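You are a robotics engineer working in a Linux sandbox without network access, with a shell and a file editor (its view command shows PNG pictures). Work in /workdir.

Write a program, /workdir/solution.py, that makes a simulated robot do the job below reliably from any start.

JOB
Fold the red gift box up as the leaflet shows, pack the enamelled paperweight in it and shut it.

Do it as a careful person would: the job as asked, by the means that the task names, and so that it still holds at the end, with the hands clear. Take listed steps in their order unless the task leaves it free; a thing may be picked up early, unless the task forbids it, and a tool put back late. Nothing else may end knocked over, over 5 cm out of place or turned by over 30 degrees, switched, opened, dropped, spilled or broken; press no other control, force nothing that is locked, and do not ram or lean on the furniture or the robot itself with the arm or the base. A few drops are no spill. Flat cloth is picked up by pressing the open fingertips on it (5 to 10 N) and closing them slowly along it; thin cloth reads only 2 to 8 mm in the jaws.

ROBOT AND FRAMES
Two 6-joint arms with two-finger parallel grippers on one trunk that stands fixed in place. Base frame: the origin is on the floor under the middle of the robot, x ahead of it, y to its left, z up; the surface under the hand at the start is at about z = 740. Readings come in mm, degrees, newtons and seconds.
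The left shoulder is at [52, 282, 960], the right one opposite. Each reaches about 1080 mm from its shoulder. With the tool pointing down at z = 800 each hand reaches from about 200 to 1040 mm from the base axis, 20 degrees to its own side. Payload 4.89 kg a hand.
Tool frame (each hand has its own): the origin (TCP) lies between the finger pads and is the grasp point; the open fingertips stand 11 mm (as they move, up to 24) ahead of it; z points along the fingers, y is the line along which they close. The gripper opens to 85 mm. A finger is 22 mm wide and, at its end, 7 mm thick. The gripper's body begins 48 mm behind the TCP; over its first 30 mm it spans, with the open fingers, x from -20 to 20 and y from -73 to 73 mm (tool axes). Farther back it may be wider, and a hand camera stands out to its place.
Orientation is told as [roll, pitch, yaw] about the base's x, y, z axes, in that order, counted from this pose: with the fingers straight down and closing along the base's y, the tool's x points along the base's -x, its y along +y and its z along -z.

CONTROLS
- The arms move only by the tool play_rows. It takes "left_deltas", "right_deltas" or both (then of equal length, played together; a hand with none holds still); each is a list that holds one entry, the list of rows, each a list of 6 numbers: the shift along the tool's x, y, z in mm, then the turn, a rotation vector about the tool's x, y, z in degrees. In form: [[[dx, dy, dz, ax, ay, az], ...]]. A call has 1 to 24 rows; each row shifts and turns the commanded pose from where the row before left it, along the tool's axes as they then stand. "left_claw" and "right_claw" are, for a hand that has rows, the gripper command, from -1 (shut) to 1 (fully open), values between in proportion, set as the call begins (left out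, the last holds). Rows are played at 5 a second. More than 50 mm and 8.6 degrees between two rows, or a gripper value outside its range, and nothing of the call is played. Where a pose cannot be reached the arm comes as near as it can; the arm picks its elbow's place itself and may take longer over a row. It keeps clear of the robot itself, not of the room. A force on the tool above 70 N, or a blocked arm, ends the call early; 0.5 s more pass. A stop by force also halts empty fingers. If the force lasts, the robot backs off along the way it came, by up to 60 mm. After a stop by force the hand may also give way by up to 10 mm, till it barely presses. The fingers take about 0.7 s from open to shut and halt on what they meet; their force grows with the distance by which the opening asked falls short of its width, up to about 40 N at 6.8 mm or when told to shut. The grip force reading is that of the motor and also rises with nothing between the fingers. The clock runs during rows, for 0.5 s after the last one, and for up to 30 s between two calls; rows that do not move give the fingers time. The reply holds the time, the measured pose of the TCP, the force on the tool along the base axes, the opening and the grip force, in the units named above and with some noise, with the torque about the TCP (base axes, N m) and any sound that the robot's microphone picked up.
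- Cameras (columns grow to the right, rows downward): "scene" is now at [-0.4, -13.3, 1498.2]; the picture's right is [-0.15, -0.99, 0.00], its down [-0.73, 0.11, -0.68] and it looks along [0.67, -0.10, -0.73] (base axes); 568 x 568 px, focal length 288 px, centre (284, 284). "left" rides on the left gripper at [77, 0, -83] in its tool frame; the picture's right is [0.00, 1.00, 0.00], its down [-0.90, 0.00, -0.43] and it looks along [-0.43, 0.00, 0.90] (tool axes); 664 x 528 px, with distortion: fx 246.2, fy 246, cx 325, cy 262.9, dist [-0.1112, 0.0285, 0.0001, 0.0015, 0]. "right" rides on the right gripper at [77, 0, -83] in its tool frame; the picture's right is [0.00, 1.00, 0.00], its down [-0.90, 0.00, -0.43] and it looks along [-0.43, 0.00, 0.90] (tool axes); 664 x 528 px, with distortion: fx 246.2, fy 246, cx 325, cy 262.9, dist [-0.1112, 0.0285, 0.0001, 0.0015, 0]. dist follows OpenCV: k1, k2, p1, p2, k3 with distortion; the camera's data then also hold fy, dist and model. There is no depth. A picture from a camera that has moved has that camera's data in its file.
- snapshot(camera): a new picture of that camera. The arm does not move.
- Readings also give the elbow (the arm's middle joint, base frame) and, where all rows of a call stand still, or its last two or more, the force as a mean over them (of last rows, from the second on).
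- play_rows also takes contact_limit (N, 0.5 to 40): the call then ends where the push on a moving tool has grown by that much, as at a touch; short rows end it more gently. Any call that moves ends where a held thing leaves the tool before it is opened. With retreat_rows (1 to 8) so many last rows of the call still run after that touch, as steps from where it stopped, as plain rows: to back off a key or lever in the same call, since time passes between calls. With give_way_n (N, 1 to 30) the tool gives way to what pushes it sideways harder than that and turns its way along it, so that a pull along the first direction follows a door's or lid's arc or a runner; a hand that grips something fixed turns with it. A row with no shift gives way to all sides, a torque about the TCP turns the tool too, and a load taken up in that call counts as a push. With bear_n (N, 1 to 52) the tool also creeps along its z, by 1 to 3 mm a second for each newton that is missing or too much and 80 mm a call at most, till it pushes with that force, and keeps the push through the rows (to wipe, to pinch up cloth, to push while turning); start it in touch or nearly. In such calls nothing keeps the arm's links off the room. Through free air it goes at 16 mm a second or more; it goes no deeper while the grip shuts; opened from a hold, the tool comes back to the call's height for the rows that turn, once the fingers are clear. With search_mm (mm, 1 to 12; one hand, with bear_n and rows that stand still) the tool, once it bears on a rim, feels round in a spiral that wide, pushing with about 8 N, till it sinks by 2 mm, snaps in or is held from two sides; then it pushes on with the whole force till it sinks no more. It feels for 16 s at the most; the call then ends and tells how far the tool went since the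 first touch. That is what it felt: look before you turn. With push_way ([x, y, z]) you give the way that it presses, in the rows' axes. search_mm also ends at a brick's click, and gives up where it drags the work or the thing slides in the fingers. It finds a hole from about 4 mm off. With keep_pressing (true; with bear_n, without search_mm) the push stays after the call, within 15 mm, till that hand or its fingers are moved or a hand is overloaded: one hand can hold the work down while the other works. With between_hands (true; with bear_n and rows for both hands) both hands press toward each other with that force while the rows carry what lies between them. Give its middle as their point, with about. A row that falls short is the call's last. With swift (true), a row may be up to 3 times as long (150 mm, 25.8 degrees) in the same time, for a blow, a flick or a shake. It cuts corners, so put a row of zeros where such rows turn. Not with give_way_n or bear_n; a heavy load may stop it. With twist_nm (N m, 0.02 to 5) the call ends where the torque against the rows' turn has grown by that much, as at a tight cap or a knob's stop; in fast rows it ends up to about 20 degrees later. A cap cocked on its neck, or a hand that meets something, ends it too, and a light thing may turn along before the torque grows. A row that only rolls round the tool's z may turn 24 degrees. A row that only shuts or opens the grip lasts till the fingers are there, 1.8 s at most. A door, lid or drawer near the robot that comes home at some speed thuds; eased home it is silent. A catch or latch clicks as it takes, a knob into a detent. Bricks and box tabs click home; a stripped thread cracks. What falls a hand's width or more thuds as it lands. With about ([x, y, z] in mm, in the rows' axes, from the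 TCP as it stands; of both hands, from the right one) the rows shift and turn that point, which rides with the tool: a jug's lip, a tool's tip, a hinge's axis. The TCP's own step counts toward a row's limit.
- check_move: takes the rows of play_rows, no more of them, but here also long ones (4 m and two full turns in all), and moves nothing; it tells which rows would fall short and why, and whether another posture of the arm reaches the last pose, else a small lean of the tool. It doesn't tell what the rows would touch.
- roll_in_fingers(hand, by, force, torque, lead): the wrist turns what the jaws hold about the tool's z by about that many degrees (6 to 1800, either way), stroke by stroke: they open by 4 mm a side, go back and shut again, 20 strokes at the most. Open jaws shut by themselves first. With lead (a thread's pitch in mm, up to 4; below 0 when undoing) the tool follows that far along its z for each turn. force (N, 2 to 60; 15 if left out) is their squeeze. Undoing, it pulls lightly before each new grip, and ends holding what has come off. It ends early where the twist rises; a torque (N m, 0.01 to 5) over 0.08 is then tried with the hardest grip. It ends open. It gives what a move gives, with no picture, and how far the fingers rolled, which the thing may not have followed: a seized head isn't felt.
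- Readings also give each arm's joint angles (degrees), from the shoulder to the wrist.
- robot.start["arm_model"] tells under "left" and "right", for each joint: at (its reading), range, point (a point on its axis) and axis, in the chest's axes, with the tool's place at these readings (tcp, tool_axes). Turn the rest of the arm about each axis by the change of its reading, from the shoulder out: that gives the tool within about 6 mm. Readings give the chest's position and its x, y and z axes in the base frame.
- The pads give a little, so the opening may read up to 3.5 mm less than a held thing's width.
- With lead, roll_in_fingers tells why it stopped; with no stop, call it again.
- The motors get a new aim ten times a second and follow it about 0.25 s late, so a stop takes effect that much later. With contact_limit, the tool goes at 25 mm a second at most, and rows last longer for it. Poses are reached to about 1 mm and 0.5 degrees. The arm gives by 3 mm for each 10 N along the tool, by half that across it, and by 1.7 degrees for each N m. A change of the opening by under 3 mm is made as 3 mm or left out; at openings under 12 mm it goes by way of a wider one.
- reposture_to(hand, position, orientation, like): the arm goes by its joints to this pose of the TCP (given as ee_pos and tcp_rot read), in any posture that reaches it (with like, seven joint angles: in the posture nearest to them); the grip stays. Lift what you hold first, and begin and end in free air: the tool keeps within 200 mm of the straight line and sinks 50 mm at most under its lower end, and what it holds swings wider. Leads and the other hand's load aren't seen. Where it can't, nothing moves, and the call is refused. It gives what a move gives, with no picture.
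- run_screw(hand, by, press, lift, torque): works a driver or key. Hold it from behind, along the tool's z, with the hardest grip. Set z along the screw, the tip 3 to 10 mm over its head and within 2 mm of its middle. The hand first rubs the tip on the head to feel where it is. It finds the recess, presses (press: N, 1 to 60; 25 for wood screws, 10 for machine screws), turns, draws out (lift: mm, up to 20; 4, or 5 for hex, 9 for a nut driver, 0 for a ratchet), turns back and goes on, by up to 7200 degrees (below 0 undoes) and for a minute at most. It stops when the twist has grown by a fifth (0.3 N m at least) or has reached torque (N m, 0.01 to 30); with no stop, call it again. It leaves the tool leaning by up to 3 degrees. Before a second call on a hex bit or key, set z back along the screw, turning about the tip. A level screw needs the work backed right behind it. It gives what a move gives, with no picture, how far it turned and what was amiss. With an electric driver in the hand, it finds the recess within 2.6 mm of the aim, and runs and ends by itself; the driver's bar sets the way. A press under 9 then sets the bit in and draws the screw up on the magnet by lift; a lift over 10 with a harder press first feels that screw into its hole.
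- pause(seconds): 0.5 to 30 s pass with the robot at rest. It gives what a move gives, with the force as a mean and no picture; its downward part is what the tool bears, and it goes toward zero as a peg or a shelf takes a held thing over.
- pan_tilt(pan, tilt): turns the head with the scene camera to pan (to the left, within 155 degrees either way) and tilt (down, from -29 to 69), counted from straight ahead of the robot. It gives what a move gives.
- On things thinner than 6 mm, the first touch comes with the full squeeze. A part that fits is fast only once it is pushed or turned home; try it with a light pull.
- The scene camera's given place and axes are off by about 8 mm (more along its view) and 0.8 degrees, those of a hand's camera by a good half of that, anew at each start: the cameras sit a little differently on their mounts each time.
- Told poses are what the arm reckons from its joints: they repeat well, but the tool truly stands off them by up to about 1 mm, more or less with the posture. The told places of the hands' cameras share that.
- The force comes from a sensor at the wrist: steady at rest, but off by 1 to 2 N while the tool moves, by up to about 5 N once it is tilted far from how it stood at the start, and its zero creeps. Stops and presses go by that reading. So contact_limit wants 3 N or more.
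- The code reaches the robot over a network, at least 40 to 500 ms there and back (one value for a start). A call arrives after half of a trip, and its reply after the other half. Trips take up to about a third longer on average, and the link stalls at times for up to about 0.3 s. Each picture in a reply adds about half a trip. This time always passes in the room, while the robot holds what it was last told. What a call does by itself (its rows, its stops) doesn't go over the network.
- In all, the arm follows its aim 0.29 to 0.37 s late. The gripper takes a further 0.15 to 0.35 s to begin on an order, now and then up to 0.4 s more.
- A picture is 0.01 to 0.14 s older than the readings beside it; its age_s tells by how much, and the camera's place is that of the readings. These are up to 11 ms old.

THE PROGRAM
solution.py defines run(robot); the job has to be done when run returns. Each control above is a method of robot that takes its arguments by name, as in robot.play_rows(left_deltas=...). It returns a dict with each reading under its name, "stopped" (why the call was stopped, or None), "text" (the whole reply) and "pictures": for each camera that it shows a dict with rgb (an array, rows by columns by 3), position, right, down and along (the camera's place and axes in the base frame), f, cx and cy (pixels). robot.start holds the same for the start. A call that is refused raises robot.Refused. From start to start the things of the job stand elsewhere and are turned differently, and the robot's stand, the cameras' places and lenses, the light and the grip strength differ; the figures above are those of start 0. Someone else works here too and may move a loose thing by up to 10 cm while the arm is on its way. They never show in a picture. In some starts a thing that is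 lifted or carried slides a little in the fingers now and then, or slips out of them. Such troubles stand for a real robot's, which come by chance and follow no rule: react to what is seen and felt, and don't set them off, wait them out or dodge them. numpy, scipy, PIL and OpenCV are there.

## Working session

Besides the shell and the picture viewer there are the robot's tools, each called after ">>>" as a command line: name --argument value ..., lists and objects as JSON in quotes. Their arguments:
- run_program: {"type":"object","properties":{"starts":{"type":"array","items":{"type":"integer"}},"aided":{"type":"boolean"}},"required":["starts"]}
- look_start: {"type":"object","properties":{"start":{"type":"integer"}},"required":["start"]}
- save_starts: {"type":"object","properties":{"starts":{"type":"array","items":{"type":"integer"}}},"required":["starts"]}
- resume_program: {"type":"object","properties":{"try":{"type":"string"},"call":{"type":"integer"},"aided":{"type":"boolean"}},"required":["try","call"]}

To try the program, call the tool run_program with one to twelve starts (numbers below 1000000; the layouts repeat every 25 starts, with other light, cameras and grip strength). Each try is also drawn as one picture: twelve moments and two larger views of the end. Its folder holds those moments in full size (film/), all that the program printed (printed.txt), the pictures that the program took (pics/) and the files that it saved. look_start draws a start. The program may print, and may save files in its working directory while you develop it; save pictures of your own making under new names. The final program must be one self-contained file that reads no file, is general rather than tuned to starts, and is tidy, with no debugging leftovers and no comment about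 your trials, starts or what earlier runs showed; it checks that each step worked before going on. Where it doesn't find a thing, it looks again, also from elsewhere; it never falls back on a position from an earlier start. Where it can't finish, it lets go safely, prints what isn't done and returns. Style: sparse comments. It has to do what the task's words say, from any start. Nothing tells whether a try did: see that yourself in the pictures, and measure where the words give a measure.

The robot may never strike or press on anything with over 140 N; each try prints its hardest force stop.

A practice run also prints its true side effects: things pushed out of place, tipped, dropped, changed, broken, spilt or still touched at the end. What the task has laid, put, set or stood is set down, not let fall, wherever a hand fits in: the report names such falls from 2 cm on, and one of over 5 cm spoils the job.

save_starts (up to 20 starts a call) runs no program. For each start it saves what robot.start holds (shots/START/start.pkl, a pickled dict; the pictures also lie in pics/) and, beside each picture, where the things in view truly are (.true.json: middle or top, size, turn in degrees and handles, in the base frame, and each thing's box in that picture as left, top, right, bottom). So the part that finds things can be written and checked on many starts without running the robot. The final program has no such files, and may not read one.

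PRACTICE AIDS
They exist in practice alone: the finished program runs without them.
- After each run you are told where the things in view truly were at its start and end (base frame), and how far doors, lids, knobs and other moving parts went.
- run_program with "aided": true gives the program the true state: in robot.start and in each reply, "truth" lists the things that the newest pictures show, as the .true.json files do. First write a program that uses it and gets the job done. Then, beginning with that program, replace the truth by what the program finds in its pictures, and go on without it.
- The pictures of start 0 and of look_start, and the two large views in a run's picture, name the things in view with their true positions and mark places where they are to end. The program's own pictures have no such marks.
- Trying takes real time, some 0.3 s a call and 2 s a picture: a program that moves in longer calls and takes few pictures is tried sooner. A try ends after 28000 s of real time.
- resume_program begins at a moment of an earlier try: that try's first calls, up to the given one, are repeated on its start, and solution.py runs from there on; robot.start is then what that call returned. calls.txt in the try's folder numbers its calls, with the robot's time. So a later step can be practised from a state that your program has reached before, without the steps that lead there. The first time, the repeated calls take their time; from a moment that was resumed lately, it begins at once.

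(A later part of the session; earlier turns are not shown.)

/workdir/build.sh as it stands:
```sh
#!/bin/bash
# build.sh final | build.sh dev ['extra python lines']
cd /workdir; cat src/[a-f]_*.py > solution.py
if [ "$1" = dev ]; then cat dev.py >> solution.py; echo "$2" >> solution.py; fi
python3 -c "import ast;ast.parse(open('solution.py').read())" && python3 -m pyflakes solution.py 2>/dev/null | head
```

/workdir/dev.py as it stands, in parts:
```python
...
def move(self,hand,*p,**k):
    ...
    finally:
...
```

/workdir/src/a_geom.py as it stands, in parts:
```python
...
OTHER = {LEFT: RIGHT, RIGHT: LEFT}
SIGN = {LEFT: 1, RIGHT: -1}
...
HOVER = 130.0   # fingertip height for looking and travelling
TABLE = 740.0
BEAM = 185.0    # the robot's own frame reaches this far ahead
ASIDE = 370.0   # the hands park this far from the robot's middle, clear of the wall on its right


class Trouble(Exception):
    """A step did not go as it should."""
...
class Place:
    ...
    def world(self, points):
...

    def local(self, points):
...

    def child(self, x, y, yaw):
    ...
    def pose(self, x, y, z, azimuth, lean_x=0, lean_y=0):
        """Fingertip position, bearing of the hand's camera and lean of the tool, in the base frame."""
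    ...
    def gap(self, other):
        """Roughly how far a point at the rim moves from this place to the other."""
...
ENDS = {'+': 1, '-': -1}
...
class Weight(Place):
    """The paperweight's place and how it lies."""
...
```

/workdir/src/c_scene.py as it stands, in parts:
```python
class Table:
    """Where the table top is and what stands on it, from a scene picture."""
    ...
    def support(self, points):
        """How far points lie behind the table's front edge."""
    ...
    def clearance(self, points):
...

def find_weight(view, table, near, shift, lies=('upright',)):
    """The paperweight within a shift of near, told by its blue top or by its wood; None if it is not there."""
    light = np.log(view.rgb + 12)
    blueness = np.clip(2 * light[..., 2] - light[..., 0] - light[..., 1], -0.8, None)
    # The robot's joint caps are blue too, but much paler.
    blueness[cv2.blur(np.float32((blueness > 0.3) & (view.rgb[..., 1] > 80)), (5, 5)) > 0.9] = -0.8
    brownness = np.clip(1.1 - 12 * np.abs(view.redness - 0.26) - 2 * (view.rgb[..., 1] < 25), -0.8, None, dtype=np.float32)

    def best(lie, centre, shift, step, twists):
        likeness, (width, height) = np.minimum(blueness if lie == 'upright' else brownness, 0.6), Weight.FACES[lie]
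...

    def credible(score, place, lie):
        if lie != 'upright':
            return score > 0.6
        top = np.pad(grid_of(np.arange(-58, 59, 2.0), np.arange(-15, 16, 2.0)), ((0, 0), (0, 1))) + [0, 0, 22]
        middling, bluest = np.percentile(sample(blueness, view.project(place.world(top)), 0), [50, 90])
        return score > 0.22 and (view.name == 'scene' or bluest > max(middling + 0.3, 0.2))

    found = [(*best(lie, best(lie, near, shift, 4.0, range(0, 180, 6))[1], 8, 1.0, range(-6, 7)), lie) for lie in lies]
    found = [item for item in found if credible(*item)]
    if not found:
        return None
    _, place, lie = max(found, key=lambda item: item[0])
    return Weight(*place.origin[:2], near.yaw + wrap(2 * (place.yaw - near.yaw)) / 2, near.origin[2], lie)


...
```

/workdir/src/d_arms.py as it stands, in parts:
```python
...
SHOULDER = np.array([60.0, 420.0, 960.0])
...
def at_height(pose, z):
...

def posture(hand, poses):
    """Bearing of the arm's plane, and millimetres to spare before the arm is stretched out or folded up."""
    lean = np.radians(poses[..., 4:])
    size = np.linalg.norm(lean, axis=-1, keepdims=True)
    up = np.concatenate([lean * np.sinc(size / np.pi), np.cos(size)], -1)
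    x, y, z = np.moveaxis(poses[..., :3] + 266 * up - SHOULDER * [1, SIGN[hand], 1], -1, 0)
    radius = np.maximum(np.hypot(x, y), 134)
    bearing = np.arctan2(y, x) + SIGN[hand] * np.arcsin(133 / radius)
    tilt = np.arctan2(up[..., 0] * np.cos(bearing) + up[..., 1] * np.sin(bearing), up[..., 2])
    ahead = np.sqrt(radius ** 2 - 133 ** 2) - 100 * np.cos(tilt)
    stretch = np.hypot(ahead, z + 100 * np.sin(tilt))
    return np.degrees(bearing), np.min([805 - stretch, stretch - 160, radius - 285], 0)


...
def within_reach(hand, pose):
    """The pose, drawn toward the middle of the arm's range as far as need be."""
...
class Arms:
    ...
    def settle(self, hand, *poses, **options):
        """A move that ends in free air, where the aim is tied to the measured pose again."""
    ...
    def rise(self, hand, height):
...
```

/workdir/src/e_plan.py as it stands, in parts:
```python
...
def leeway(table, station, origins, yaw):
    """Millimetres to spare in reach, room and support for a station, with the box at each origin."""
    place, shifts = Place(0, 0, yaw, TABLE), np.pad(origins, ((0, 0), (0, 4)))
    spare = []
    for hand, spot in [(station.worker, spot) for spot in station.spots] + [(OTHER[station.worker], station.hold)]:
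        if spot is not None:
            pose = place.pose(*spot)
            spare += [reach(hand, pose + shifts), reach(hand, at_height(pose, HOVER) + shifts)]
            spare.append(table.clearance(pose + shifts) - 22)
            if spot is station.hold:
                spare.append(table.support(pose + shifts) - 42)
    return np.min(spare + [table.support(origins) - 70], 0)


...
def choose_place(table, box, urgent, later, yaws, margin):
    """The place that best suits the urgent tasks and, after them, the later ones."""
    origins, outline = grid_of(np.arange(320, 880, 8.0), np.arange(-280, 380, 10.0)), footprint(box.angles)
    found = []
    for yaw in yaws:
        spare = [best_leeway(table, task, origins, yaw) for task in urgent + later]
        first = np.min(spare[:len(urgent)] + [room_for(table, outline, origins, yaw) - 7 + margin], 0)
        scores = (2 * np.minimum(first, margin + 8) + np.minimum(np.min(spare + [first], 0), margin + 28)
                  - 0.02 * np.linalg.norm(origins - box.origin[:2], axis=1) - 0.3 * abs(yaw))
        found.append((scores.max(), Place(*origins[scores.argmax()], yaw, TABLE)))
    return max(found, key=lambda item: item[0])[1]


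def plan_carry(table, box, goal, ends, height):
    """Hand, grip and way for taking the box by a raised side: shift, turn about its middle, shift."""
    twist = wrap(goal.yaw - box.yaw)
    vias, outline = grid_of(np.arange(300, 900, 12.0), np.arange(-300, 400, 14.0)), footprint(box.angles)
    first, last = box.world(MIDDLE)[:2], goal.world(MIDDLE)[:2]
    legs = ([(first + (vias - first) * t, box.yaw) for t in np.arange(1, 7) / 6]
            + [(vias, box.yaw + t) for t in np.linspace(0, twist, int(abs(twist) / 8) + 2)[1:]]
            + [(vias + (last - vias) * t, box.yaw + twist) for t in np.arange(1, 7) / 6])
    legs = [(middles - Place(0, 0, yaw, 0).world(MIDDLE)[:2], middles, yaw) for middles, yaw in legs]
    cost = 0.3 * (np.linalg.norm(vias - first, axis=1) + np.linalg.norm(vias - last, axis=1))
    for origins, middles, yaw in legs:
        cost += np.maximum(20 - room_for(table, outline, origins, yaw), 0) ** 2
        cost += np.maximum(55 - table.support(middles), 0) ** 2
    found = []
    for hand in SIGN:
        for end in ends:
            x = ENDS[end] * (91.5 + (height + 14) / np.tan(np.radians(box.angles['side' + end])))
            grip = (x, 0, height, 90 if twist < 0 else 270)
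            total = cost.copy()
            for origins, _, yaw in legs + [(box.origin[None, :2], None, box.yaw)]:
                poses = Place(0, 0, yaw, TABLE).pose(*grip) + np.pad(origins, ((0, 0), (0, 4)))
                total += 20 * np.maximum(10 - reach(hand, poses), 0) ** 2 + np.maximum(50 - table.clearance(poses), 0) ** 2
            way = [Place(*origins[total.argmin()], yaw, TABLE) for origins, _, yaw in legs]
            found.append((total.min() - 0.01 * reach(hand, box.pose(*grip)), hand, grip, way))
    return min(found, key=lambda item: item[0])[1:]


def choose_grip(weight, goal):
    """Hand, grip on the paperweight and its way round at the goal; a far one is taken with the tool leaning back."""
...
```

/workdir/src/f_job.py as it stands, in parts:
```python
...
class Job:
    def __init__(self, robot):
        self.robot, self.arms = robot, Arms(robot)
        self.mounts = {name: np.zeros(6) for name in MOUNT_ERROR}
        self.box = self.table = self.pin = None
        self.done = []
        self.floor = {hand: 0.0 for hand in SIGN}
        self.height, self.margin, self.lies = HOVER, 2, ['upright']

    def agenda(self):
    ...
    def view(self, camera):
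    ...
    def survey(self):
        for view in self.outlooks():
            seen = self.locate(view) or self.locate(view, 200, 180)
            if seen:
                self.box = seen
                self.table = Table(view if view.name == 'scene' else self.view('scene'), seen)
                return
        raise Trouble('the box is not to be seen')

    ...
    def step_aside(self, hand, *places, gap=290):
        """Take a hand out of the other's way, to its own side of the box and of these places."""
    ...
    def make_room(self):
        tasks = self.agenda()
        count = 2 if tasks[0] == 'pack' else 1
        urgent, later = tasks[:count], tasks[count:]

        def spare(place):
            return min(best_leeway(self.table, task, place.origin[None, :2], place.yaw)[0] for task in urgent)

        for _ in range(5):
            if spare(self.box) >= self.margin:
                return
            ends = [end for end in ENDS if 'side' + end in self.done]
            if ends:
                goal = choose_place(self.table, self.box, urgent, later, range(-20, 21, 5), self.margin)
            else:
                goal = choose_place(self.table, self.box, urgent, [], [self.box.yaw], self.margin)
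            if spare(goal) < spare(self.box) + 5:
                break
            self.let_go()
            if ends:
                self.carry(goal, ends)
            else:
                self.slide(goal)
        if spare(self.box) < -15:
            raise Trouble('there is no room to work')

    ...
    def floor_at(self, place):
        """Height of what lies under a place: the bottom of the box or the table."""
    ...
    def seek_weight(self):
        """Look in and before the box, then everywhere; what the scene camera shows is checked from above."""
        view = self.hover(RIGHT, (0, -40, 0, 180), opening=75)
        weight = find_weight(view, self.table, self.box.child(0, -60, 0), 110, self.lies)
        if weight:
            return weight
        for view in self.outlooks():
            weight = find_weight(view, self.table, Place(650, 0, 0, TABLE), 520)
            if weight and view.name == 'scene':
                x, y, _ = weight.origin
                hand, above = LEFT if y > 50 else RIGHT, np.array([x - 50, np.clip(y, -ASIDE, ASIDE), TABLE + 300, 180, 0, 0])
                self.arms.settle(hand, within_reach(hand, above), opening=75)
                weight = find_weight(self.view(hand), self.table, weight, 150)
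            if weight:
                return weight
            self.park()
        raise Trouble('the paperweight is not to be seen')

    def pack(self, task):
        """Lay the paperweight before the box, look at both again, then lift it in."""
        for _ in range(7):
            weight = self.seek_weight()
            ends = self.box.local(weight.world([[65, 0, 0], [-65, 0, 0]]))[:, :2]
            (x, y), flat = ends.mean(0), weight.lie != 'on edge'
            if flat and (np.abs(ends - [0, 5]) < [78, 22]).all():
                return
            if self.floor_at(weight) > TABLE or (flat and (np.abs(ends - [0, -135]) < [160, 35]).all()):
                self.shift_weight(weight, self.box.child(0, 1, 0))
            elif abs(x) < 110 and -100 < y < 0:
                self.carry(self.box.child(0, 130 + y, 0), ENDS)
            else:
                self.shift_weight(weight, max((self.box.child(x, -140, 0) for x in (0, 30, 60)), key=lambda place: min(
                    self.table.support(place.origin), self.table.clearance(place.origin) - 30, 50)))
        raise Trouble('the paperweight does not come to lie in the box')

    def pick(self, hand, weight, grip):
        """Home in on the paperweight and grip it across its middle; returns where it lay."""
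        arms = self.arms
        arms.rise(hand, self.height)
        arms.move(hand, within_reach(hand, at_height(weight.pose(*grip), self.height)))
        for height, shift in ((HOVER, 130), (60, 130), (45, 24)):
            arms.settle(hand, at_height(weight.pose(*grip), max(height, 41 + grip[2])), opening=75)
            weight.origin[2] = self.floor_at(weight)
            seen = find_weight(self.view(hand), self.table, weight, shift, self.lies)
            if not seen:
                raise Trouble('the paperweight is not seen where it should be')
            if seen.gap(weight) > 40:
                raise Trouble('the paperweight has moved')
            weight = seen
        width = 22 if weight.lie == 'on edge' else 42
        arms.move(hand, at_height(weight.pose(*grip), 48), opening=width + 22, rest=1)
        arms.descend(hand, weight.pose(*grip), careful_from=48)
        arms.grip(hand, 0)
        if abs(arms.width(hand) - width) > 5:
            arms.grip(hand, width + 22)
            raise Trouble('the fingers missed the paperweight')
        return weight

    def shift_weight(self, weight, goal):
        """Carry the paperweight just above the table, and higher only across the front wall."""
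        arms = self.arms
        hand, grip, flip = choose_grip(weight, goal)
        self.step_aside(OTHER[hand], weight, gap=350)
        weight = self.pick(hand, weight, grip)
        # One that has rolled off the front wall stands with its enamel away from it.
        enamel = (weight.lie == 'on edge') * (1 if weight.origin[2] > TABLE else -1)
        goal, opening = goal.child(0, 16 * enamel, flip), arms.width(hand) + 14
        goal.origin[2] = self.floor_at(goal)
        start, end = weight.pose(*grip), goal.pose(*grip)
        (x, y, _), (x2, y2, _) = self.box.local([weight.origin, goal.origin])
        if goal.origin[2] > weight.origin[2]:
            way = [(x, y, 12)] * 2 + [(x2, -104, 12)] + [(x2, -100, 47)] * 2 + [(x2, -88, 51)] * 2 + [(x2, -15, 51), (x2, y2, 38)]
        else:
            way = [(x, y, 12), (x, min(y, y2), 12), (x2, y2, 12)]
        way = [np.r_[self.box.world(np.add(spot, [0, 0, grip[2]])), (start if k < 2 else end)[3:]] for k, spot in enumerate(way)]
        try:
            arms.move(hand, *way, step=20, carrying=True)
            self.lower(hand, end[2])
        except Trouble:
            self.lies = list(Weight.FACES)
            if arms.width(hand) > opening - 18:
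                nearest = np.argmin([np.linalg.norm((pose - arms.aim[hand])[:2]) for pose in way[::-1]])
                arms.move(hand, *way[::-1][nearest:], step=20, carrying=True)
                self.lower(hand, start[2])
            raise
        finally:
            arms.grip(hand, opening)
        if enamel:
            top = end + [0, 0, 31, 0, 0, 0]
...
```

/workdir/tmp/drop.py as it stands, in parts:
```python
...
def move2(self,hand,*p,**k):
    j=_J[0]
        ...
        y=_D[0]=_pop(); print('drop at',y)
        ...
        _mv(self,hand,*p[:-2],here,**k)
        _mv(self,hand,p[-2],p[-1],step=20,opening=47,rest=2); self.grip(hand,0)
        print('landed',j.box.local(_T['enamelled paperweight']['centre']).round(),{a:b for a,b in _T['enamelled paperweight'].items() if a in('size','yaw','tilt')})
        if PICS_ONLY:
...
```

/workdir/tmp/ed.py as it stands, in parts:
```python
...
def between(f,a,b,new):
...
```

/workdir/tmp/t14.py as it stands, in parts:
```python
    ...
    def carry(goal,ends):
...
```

View /workdir/tmp/a.png

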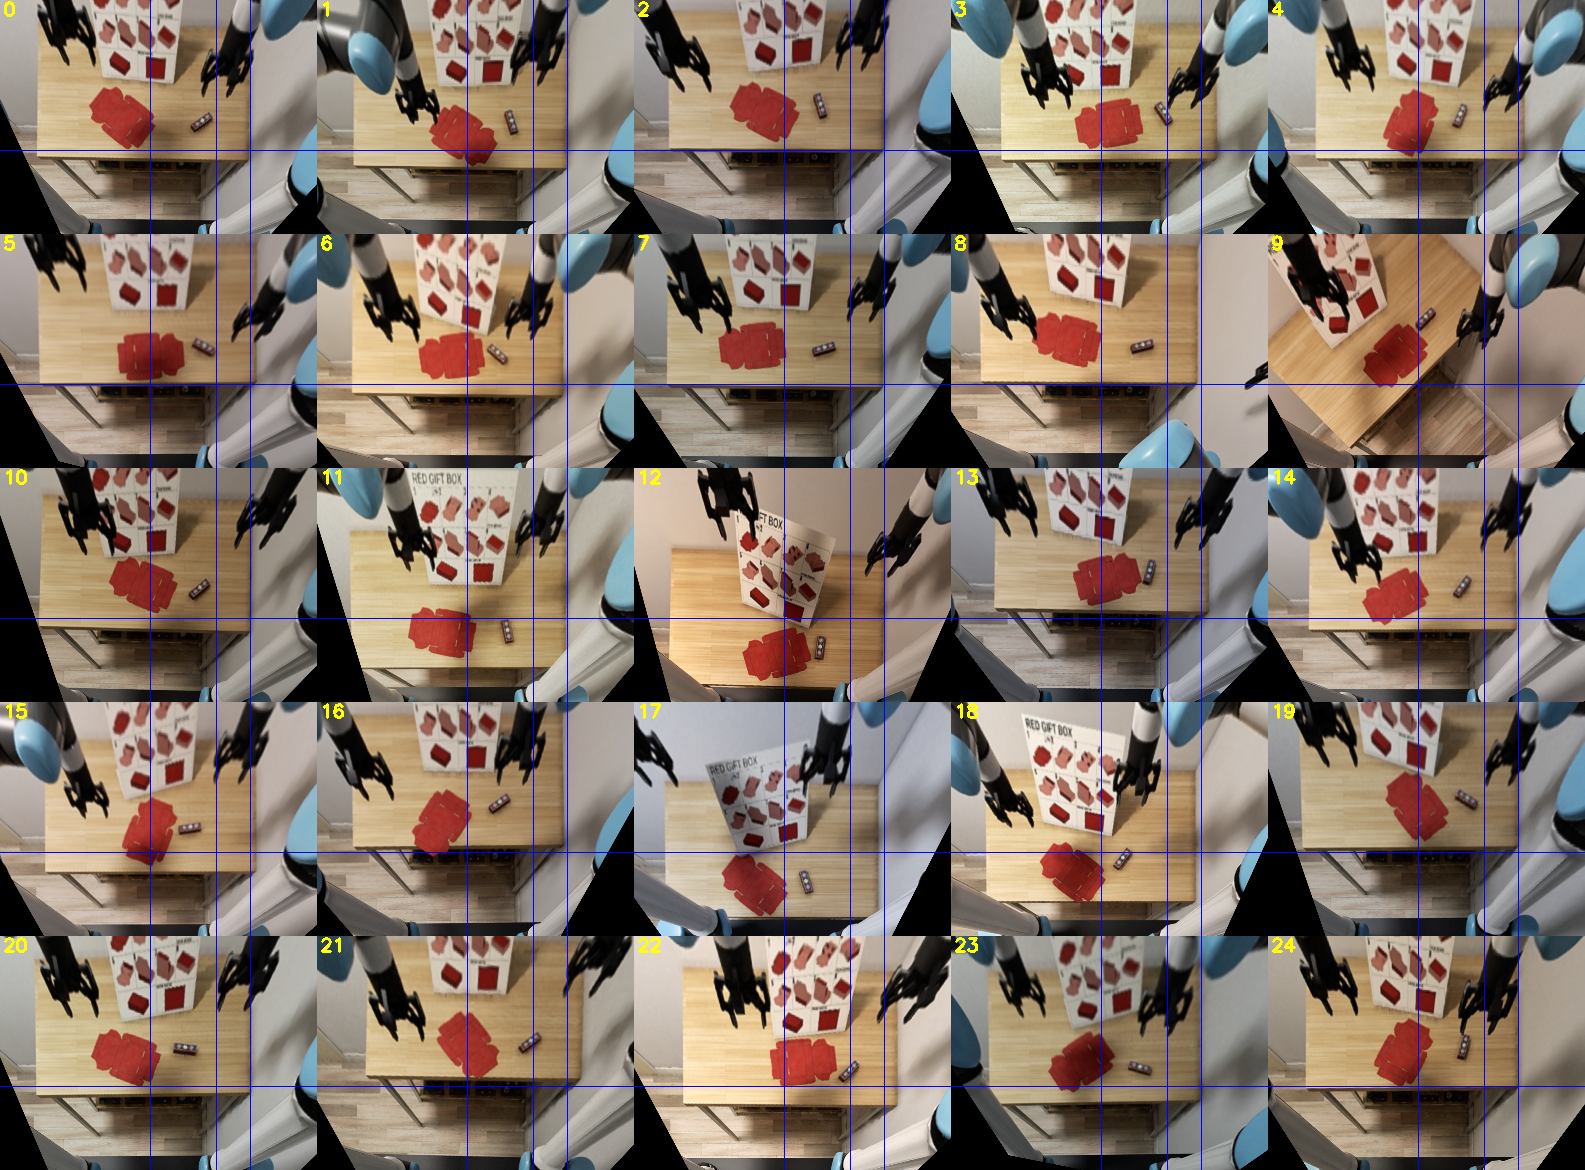

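```bash
cd /workdir && cat > tmp/e4.py <<'EOF'
import sys; sys.path.insert(0,'tmp'); from ed import *
sub(A,"ASIDE = 370.0   # the hands park this far from the robot's middle, clear of the wall on its right",
"ASIDE = 370.0   # the hands park this far from the robot's middle\nWALL = -420.0   # a wrist farther right than this may bring its forearm against the wall")
sub(D,'''def posture(hand, poses):
    """Bearing of the arm's plane, and millimetres to spare before the arm is stretched out or folded up."""
    lean = np.radians(poses[..., 4:])
    size = np.linalg.norm(lean, axis=-1, keepdims=True)
    up = np.concatenate([lean * np.sinc(size / np.pi), np.cos(size)], -1)
    x, y, z = np.moveaxis(poses[..., :3] + 266 * up - SHOULDER * [1, SIGN[hand], 1], -1, 0)
''','''def upward(poses):
    lean = np.radians(poses[..., 4:])
    size = np.linalg.norm(lean, axis=-1, keepdims=True)
    return np.concatenate([lean * np.sinc(size / np.pi), np.cos(size)], -1)


def wrist(poses):
    return poses[..., :3] + 266 * upward(poses)


def posture(hand, poses):
    """Bearing of the arm's plane, and millimetres to spare before the arm is stretched out or folded up."""
    up = upward(poses)
    x, y, z = np.moveaxis(wrist(poses) - SHOULDER * [1, SIGN[hand], 1], -1, 0)
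''')
sub(E,"            spare.append(table.clearance(pose + shifts) - 22)\n","            spare += [table.clearance(pose + shifts) - 22, wrist(pose + shifts)[:, 1] - WALL]\n")
sub(E,"np.arange(-280, 380, 10.0)","np.arange(-180, 380, 10.0)")
sub(E,"np.arange(-300, 400, 14.0)","np.arange(-174, 400, 14.0)")
sub(C,"    _, place, lie = max(found, key=lambda item: item[0])\n","    _, place, lie = max(found, key=lambda item: item[0] * (1.5 if item[2] == 'upright' else 1))\n")
sub(C,"def find_weight(view, table, near, shift, lies=('upright',)):","def find_weight(view, table, near, shift, tumbled=False):")
sub(C,'told by its blue top or by its wood; None if it is not there.','told by its blue top or, if it may have tumbled, by its wood.')
sub(C,"    found = [(*best(lie,","    lies = Weight.FACES if tumbled else ['upright']\n    found = [(*best(lie,")
sub(F,"        self.height, self.margin, self.lies = HOVER, 2, ['upright']\n","        self.height, self.margin, self.dropped = HOVER, 2, False\n")
sub(F,"            self.lies = list(Weight.FACES)\n","            self.dropped = True\n")
sub(F,"self.box.child(0, -60, 0), 110, self.lies)","self.box.child(0, -90, 0), 140, self.dropped)")
sub(F,"shift, self.lies)","shift, self.dropped)")
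sub(F,"""                self.table = Table(view if view.name == 'scene' else self.view('scene'), seen)
""","""                if self.agenda()[0] not in ('pack', 'shut'):
                    self.table = Table(view if view.name == 'scene' else self.view('scene'), seen)
""")
sub(F,"count = 2 if tasks[0] == 'pack' else 1","count = 2 if tasks[0] == 'pack' and not self.dropped else 1")
between(F,"    def pack(self, task):","        width = 22 if",'''    def pack(self, task):
        """Lay the paperweight before the box, look at both again, then lift it in."""
        moved = None
        for _ in range(9):
            weight, moved = moved or self.seek_weight(), None
            ends = self.box.local(weight.world([[65, 0, 0], [-65, 0, 0]]))[:, :2]
            (x, y), flat = ends.mean(0), weight.lie != 'on edge'
            if flat and (np.abs(ends - [0, 5]) < [78, 22]).all():
                return
            if self.floor_at(weight) > TABLE or (flat and (np.abs(ends - [0, -135]) < [160, 35]).all()):
                goal = self.box.child(0, 1, 0)
            elif abs(x) < 110 and -100 < y < 0:
                self.carry(self.box.child(0, 130 + y, 0), ENDS)
                continue
            else:
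                goal = max((self.box.child(x, -140, 0) for x in (0, 30, 60)),
                           key=lambda place: min(self.table.support(place.origin), self.table.clearance(place.origin) - 30, 50))
            hand, grip, flip = choose_grip(weight, goal)
            seen = self.home_in(hand, weight, grip)
            if seen and seen.gap(weight) < 40:
                self.shift_weight(hand, grip, seen, goal, flip)
            else:
                moved = seen
        raise Trouble('the paperweight does not come to lie in the box')

    def home_in(self, hand, weight, grip):
        """Come down on the paperweight look by look, as long as it stays; returns where it was last seen."""
        arms, seen = self.arms, weight
        self.step_aside(OTHER[hand], weight, gap=350)
        arms.rise(hand, self.height)
        arms.move(hand, within_reach(hand, at_height(weight.pose(*grip), self.height)))
        for height in (HOVER, 60, 45):
            arms.settle(hand, at_height(seen.pose(*grip), max(height, 41 + grip[2])), opening=75)
            seen.origin[2] = self.floor_at(seen)
            seen = find_weight(self.view(hand), self.table, seen, 130, self.dropped)
            if not seen or seen.gap(weight) >= 40:
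                break
        return seen

    def pick(self, hand, weight, grip):
        arms = self.arms
''')
sub(F,"""            raise Trouble('the fingers missed the paperweight')
        return weight
""","""            raise Trouble('the fingers missed the paperweight')
""")
sub(F,"    def shift_weight(self, weight, goal):","    def shift_weight(self, hand, grip, weight, goal, flip):")
sub(F,"""        hand, grip, flip = choose_grip(weight, goal)
        self.step_aside(OTHER[hand], weight, gap=350)
        weight = self.pick(hand, weight, grip)
""","""        self.pick(hand, weight, grip)
""")
EOF
python3 tmp/e4.py; echo "-72 -42 -50 -82 -45" > tmp/drops.txt; ./build.sh dev "AUTO='/workdir/runs/055_*/state_pack_*.pkl'; PICS_ONLY=False; STOP_AFTER='pack'; exec(open('/workdir/tmp/drop.py').read())"; sed -i 's/_mv(self,hand,p\[-2\],p\[-1\],step=20,opening=47,rest=2)/_mv(self,hand,here+np.r_[j.box.axes@[0,14,0],0,0,0],step=14,opening=62,rest=3)/' tmp/drop.py; grep -n "opening=62" tmp/drop.py | head -2; cat tmp/t14.py | head -40
```

```text
12:        _mv(self,hand,here+np.r_[j.box.axes@[0,14,0],0,0,0],step=14,opening=62,rest=3); self.grip(hand,0)
import sys,glob,pickle,json
src=''.join(open(f).read() for f in sorted(glob.glob('/workdir/src/[a-f]_*.py'))); exec(src)
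from multiprocessing import Pool
def one(s):
    st=pickle.load(open(f'shots/{s}/start.pkl','rb'))
    v=View('scene',st['pictures']['scene'],np.zeros(6)); box=find_blank(v); table=Table(v,box)
    job=Job.__new__(Job); job.box,job.table,job.done,job.margin=box,table,['find'],5; out=[f'{s}: {box.origin[:2].round()}{box.yaw:.0f}']
    job.let_go=lambda:None
    def carry(goal,ends):
        hand,grip,way=plan_carry(table,job.box,goal,ends,14)
        r=min(reach(hand,p.pose(*grip)) for p in [job.box]+way)
        job.box=job.box.moved(goal); out.append(f'C{goal.origin[:2].round()}{goal.yaw:.0f}(r{r:.0f})')
    def slide(goal):
        d=goal.origin-job.box.origin; d*=min(1,54/np.linalg.norm(d)); job.box=Box(*(job.box.origin+d)[:2],job.box.yaw); out.append(f'S{job.box.origin[:2].round()}')
    job.carry,job.slide=carry,slide
    while job.agenda():
        t=job.agenda()[0]
        try: job.make_room()
        except Trouble as e: out.append('!!'+str(e))
        sp=best_leeway(table,t,job.box.origin[None,:2],job.box.yaw)[0]
        if sp<10: out.append(f'{t}:{sp:.0f}')
        job.done.append(t); job.box.angles.update({'front wall':dict(zip(ROLL,(90,88,92))),'back wall':RAISED,'flap':{'flap':57}}.get(t,{t:90} if t in PANELS else {}))
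    return ' '.join(out)
with Pool(4) as p:
    for l in p.map(one,[int(a) for a in sys.argv[1:]] or range(25)): print(l)
```

```bash
cd /workdir && wc -l src/*.py && cat src/a_geom.py src/b_vision.py
```

```text
  171 src/a_geom.py
  188 src/b_vision.py
  129 src/c_scene.py
  174 src/d_arms.py
  144 src/e_plan.py
  711 src/f_job.py
 1517 total
"""Fold the red gift box, pack the paperweight in it and shut the lid."""
import re
from collections import namedtuple
from contextlib import suppress

import cv2
import numpy as np
from scipy.optimize import least_squares
from scipy.spatial.transform import Rotation

LEFT, RIGHT = 'left', 'right'
OTHER = {LEFT: RIGHT, RIGHT: LEFT}
SIGN = {LEFT: 1, RIGHT: -1}
TIP = 24.0      # shut fingertips ahead of the TCP
CARD = 2.7      # thickness of the card
HOVER = 130.0   # fingertip height for looking and travelling
TABLE = 740.0
BEAM = 185.0    # the robot's own frame reaches this far ahead
ASIDE = 370.0   # the hands park this far from the robot's middle
WALL = -420.0   # a wrist farther right than this may bring its forearm against the wall


class Trouble(Exception):
    """A step did not go as it should."""


class OutOfReach(Trouble):
    """An arm fell short of a pose."""


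def cs(degrees):
    return np.cos(np.radians(degrees)), np.sin(np.radians(degrees))


def wrap(degrees, low=-180.0):
    return (degrees - low) % 360.0 + low


def turn(vector):
    """Rotation matrix of a rotation vector in degrees."""
    return Rotation.from_rotvec(np.asarray(vector, float), degrees=True).as_matrix()


def grid_of(xs, ys):
    return np.stack(np.meshgrid(xs, ys), -1).reshape(-1, 2)


class Place:
    """A frame lying on the table."""

    def __init__(self, x, y, yaw, z):
        self.origin = np.array([x, y, z], float)
        self.yaw = yaw
        self.axes = turn([0, 0, yaw])

    def world(self, points):
        return np.asarray(points, float) @ self.axes.T + self.origin

    def local(self, points):
        return (np.asarray(points, float) - self.origin) @ self.axes

    def child(self, x, y, yaw):
        return Place(*self.world([x, y, 0])[:2], self.yaw + yaw, self.origin[2])

    def pose(self, x, y, z, azimuth, lean_x=0, lean_y=0):
        """Fingertip position, bearing of the hand's camera and lean of the tool, in the base frame."""
        return np.r_[self.world([x, y, z]), azimuth + self.yaw, self.axes[:2, :2] @ [lean_x, lean_y]]

    def gap(self, other):
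        """Roughly how far a point at the rim moves from this place to the other."""
        return np.linalg.norm(self.origin - other.origin) + 2 * abs(wrap(self.yaw - other.yaw))


def mirrored(half):
    return half + [(-x, y) for x, y in reversed(half)]


def blank_panels():
    """Parent, hinge (x, y, outward bearing) and outline of each panel; +y points to the lid."""
    panels = {
        'base': (None, None, mirrored([(91.5, -56.5), (91.5, 56.5)])),
        'front wall': ('base', (0, -56.5, -90), mirrored([(93, -101), (93, -55.2)])),
        'wall top': ('front wall', (0, -99.6, -90), mirrored([(88.5, -107.7), (88.5, -98.2)])),
        'inner wall': ('wall top', (0, -106.4, -90), mirrored(
            [(33, -147.5), (35, -151), (66, -151), (68, -147.5), (86, -147.5), (88.3, -106.4)])),
        'back wall': ('base', (0, 56.5, 90), mirrored([(91.7, 55.2), (91.7, 101)])),
        'lid': ('back wall', (0, 99.6, 90), mirrored([(87.5, 98.2), (87.5, 203)])),
        'flap': ('lid', (0, 203, 90), mirrored([(82, 203), (70.5, 238.5)])),
    }
    for s, end in ((1, '+'), (-1, '-')):
        def outline(*points):
            return [(s * x, y) for x, y in points][::s]
        out = 90 - 90 * s
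        panels['side' + end] = ('base', (s * 91.5, 0, out), outline(
            (91.5, -53.8), (134.7, -53.8), (134.7, 53.8), (91.5, 53.8)))
        panels['front ear' + end] = ('side' + end, (s * 114, -53.3, -90), outline(
            (94.7, -109.5), (123, -109.5), (133, -91), (133, -53.3), (94.7, -53.3)))
        panels['back ear' + end] = ('side' + end, (s * 114, 53.3, 90), outline(
            (94.7, 53.3), (133, 53.3), (133, 84), (124, 103), (94.7, 103)))
        panels['wing' + end] = ('lid', (s * 87, 164, out), outline(
            (87, 106), (99, 112), (109, 121), (117, 132), (122.5, 145), (122.5, 183), (87, 196.5)))
    return panels


PANELS = blank_panels()
ENDS = {'+': 1, '-': -1}
CUT_EDGES = {'flap': [(-66, 238.5), (66, 238.5)]}
for end, s in ENDS.items():
    CUT_EDGES.update({'side' + end: [(s * 134.7, -48), (s * 134.7, 48)],
                      'front ear' + end: [(s * 133, -68), (s * 133, -91), (s * 124, -108)],
                      'back ear' + end: [(s * 133, 66), (s * 133, 84), (s * 125, 101)],
                      'wing' + end: [(s * 90, 195.4), (s * 121, 183.6)]})


def along_outline(outline, spacing):
    """Points on an outline and their outward normals."""
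    points, normals = [], []
    corners = np.array(outline, float)
    for a, b in zip(corners, np.roll(corners, -1, 0)):
        length = np.linalg.norm(b - a)
        count = int(np.ceil(length / spacing))
        points += [a + (b - a) * (k + 0.5) / count for k in range(count)]
        normals += [np.array([b[1] - a[1], a[0] - b[0]]) / length] * count
    return np.array(points), np.array(normals)


def fold_frames(angles):
    """For each panel, the turn and shift that take its flat drawing to the box frame."""
    frames = {'base': (np.eye(3), np.array([0, 0, CARD / 2]))}
    for name, (parent, hinge, _) in PANELS.items():
        if parent:
            c, s = cs(hinge[2])
            bend = turn(np.array([s, -c, 0]) * angles.get(name, 0.0))
            point = np.array([hinge[0], hinge[1], 0.0])
            axes, shift = frames[parent]
            frames[name] = (axes @ bend, shift + axes @ (point - bend @ point))
    return frames


def on_panel(frame, flat):
    return np.asarray(flat, float) @ frame[0][:, :2].T + frame[1]


class Box(Place):
    """The box's place and hinge angles; loose panels are those whose angle is not known."""

    def __init__(self, x, y, yaw, angles=(), loose=()):
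        super().__init__(x, y, wrap(yaw), TABLE)
        self.angles, self.loose = dict(angles), set(loose)

    def known(self, name):
        return name is None or (name not in self.loose and self.known(PANELS[name][0]))

    def moved(self, place):
        return Box(*place.origin[:2], place.yaw, self.angles, self.loose)

    def bent(self, angles):
        return Box(*self.origin[:2], self.yaw, {**self.angles, **angles}, self.loose)


class Weight(Place):
    """The paperweight's place and how it lies."""

    FACES = {'upright': (34, 22), 'upside down': (44, 22), 'on edge': (22, 42)}  # width and height of what shows

    def __init__(self, x, y, yaw, z, lie):
        super().__init__(x, y, yaw, z)
        self.lie = lie


RIMS = {name: along_outline(panel[2], 6.0) for name, panel in PANELS.items()}


# ---------------------------------------------------------------- seeing

RED = 0.27      # redness that parts the card from the table
SWAYING = ('back wall', 'lid')
MOUNT_ERROR = {'scene': (10.0, 1.0), LEFT: (5.0, 0.6), RIGHT: (5.0, 0.6)}


def sample(image, pixels, outside=np.nan):
    flat = np.float32(pixels).reshape(-1, 2)
    pad = -len(flat) % 512
    grid = np.r_[flat, np.zeros((pad, 2), np.float32)].reshape(-1, 512, 2)
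    values = cv2.remap(image, grid, None, cv2.INTER_LINEAR, borderValue=(outside,) * 4)
    return values.reshape(-1, *image.shape[2:])[:len(flat)].reshape(pixels.shape[:-1] + image.shape[2:])


class View:
    """A picture with its camera; mount corrects the told place and axes."""

    def __init__(self, name, picture, mount):
        self.name, self.mount = name, mount
        self.rgb = cv2.GaussianBlur(np.float32(picture['rgb']), (0, 0), 0.6)
        self.position = np.array(picture['position'], float)
        self.axes = np.array([picture[k] for k in ('right', 'down', 'along')], float)
        self.focal = np.array([picture['f'], picture.get('fy', picture['f'])])
        self.centre = np.array([picture['cx'], picture['cy']])
        self.dist = picture.get('dist', np.zeros(5))
        red, green, blue = np.moveaxis(self.rgb, -1, 0)
        self.redness = (red - green) / (red + green + 20)
        shaded_wood = (green > 25) & (green - blue > 0.1 * (green + blue + 20))
        self.clear = np.float32((self.redness < RED) & ((green > 55) | shaded_wood))
        # 1 on card, -1 on what is plainly not card, 0 on dark things such as the grippers
        self.evidence = np.float32(self.redness > RED) - self.clear

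    def project(self, points):
        d = ((points - self.position) @ self.axes.T - self.mount[:3]) @ turn(self.mount[3:])
        depth = np.maximum(d[..., 2], 10.0)
        x, y = np.clip(d[..., 0] / depth, -3, 3), np.clip(d[..., 1] / depth, -3, 3)
        k1, k2, p1, p2, k3 = self.dist
        r = x * x + y * y
        gain = 1 + r * (k1 + r * (k2 + r * k3))
        return np.stack([x * gain + 2 * p1 * x * y + p2 * (r + 2 * x * x),
                         y * gain + 2 * p2 * x * y + p1 * (r + 2 * y * y)], -1) * self.focal + self.centre

    def from_above(self, xs, ys, height=0.0):
        """The picture as it lies in a level plane; rows follow xs and columns ys."""
        grid = np.stack(np.meshgrid(xs, ys, [TABLE + height], indexing='ij'), -1)[:, :, 0]
        return sample(self.rgb, self.project(grid), 0)


def silhouette(view, box):
    """Box-frame points on the card's rim as the view sees it, their picture normals, and how they follow the cover."""
    frames = fold_frames(box.angles)
    swayed = [fold_frames({**box.angles, hinge: box.angles.get(hinge, 0) + 1}) for hinge in SWAYING]
    eye = box.local(view.position)
    cover = np.zeros(view.redness.shape, np.uint8)
    parts = []
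    for name, (rim, out) in RIMS.items():
        axes, middles = frames[name][0], on_panel(frames[name], rim)
        ray = eye - middles.mean(0)
        facing, scale = ray @ axes[:, 2] / np.linalg.norm(ray), view.focal[0] / np.linalg.norm(ray)
        spots = middles + axes[:, 2] * np.sign(facing) * CARD / 2
        pixels = view.project(box.world(spots))
        cv2.fillPoly(cover, [np.int32(np.round(pixels))], 1)
        if name in CUT_EDGES and abs(facing) < 0.12:
            cv2.polylines(cover, [np.int32(np.round(pixels))], True, 1, int(3 * CARD * scale) + 1)
        way = view.project(box.world(spots + out[:, ::-1] * [-1, 1] @ axes[:, :2].T)) - pixels
        size = np.linalg.norm(way, axis=1, keepdims=True) + 1e-9
        across = way[:, ::-1] * [1, -1] / size
        beyond = view.project(box.world(spots + out @ axes[:, :2].T)) - pixels
        parts.append((spots, across * np.sign((across * beyond).sum(1, keepdims=True)),
                      np.stack([on_panel(other[name], rim) - middles for other in swayed], -1),
                      (size[:, 0] > 0.3 * scale) & box.known(name)))
    points, normals, sway, plain = map(np.concatenate, zip(*parts))
    probes = view.project(box.world(points))[:, None] + normals[:, None] * np.array([[2.0], [4.5]])
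    keep = plain & (sample(np.float32(cover), probes).max(1) < 0.5)
    return points[keep], normals[keep], sway[keep]


def find_edges(view, pixels, normals, span):
    """Offset of the nearest step from card to background along each normal; nan where there is none."""
    steps = np.arange(-span - 3, span + 4.1, 0.5)
    probes = pixels[:, None] + normals[:, None] * steps[:, None]
    level = sample(view.redness, probes) - RED
    clear = sample(view.clear, probes, 0)
    inner, outer = level[:, 4:-9], level[:, 5:-8]
    step = (inner > 0) & (outer <= 0) & (level[:, :-13] > 0) & (clear[:, 13:] > 0.5)
    offsets = steps[4:-9] + 0.5 * inner / np.where(step, inner - outer, 1)
    nearest = np.where(step, np.abs(offsets), np.inf).argmin(1)
    rows = np.arange(len(pixels))
    return np.where(step[rows, nearest], offsets[rows, nearest], np.nan)


def agreement(view, box):
    """How many rim points lie on an edge of the picture, and their share of those in plain view."""
    points, normals, _ = silhouette(view, box)
    pixels = view.project(box.world(points))
    hits = np.abs(find_edges(view, pixels, normals, 2.5)) < 2.5
    misses = (sample(view.clear, pixels - 3 * normals, 0) > 0.5) | (sample(view.redness, pixels + 4 * normals) > RED)
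    return hits.sum(), hits.sum() / max((hits | misses).sum(), 1)


def best_fit(view, boxes):
    return max(boxes, key=lambda box: np.prod(agreement(view, box)))


def fit_box(views, box, calibrate=False, spans=(12, 6, 3, 2)):
    """Align the box and its raised cover with the views; with calibrate, the cameras' mounts are fitted too."""
    mounts = {view.name: view.mount for view in views} if calibrate else {}
    start = np.r_[box.origin[:2], box.yaw, [box.angles.get(hinge, 0) for hinge in SWAYING], np.zeros(6 * len(mounts))]
    spread = np.concatenate([[30, 30, 10], [4 if hinge in box.angles else 1e-3 for hinge in SWAYING]]
                            + [np.repeat(MOUNT_ERROR[name], 3) for name in mounts])
    values = np.concatenate([start[:5], *mounts.values()])

    def placed(v):
        for k, mount in enumerate(mounts.values()):
            mount[:] = v[5 + 6 * k:11 + 6 * k]
        return Box(*v[:3], {**box.angles, **{h: a for h, a in zip(SWAYING, v[3:5]) if h in box.angles}}, box.loose)

    for span in spans:
        now, matches = placed(values), []
        for view in views:
            points, normals, sway = silhouette(view, now)
            pixels = view.project(now.world(points))
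            offsets = find_edges(view, pixels, normals, span)
            ok = np.isfinite(offsets)
            scale = 1 / np.hypot(1, np.minimum(points[ok, 2] / 45, 1)) / (span / 4)
            matches.append((view, (points - sway @ values[3:5])[ok], sway[ok], normals[ok],
                            (pixels * normals).sum(1)[ok] + offsets[ok], scale))

        def errors(v):
            trial = placed(v)
            gaps = np.concatenate([((view.project(trial.world(points + sway @ v[3:5])) * normals).sum(1) - aim) * scale
                                   for view, points, sway, normals, aim, scale in matches])
            return np.r_[gaps / (1 + gaps ** 2 / 2) ** 0.3, (v - start) / spread]

        values = least_squares(errors, values, x_scale=spread, max_nfev=12).x
    return placed(values)


def search_box(view, near, shift, twist):
    """The best-fitting box within a shift and a twist of near."""
    frames = fold_frames(near.angles)
    spots = np.vstack([on_panel(frames[name], 0.85 * rim[::3] + 0.15 * rim.mean(0))
                       for name, (rim, _) in RIMS.items() if near.known(name)])
    evidence = cv2.GaussianBlur(view.evidence, (0, 0), 1.5)
    reach = np.arange(-shift, shift + 1, 8.0)
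    shifts = np.pad(grid_of(reach, reach), ((0, 0), (0, 1)))
    found = []
    for turned in (near.child(0, 0, yaw) for yaw in np.arange(-twist, twist + 1, 5.0)):
        scores = sample(evidence, view.project(turned.world(spots) + shifts[:, None]), 0).mean(1)
        found.append((scores.max(), Box(*(near.origin + shifts[scores.argmax()])[:2], turned.yaw, near.angles, near.loose)))
    boxes = [box for _, box in sorted(found, key=lambda item: -item[0])]
    rivals = [box for box in boxes if abs(wrap(box.yaw - boxes[0].yaw)) > 30]
    return best_fit(view, [fit_box([view], box) for box in boxes[:1] + rivals[:1]])


def card_mask(view, box, names):
    """Where in the picture these panels would show."""
    frames, mask = fold_frames(box.angles), np.zeros(view.redness.shape, np.uint8)
    for name in names:
        cv2.fillPoly(mask, [np.int32(np.round(view.project(box.world(on_panel(frames[name], RIMS[name][0])))))], 1)
    return mask > 0


def match_cover(view, box):
    """The box with back wall and lid at whatever angles fit its silhouette best."""
    def overlap(trial):
        return view.evidence[card_mask(view, trial, PANELS)].sum()

    trials = [box.bent(dict(zip(SWAYING, pair))) for pair in grid_of(np.arange(0, 91, 10), np.arange(0, 91, 10))]
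    return best_fit(view, [fit_box([view], trial) for trial in sorted(trials, key=overlap)[-3:]])


def find_blank(view):
    """The flat blank anywhere on the table, or None."""
    xs, ys = np.arange(150, 1200, 4.0), np.arange(-650, 650, 4.0)
    top = view.from_above(xs, ys, CARD)
    red = np.uint8((top[..., 0] - top[..., 1]) / (top[..., 0] + top[..., 1] + 20) > RED)
    red = cv2.morphologyEx(red, cv2.MORPH_OPEN, np.ones((5, 5), np.uint8))
    _, _, stats, middles = cv2.connectedComponentsWithStats(red)
    for blob in 1 + np.argsort(-stats[1:, cv2.CC_STAT_AREA])[:2]:
        box = search_box(view, Box(xs[0] + 4 * middles[blob, 1], ys[0] + 4 * middles[blob, 0], 0), 88, 180)
        hits, share = agreement(view, box)
        if hits > 90 and share > 0.7:
            return box
    return None
```

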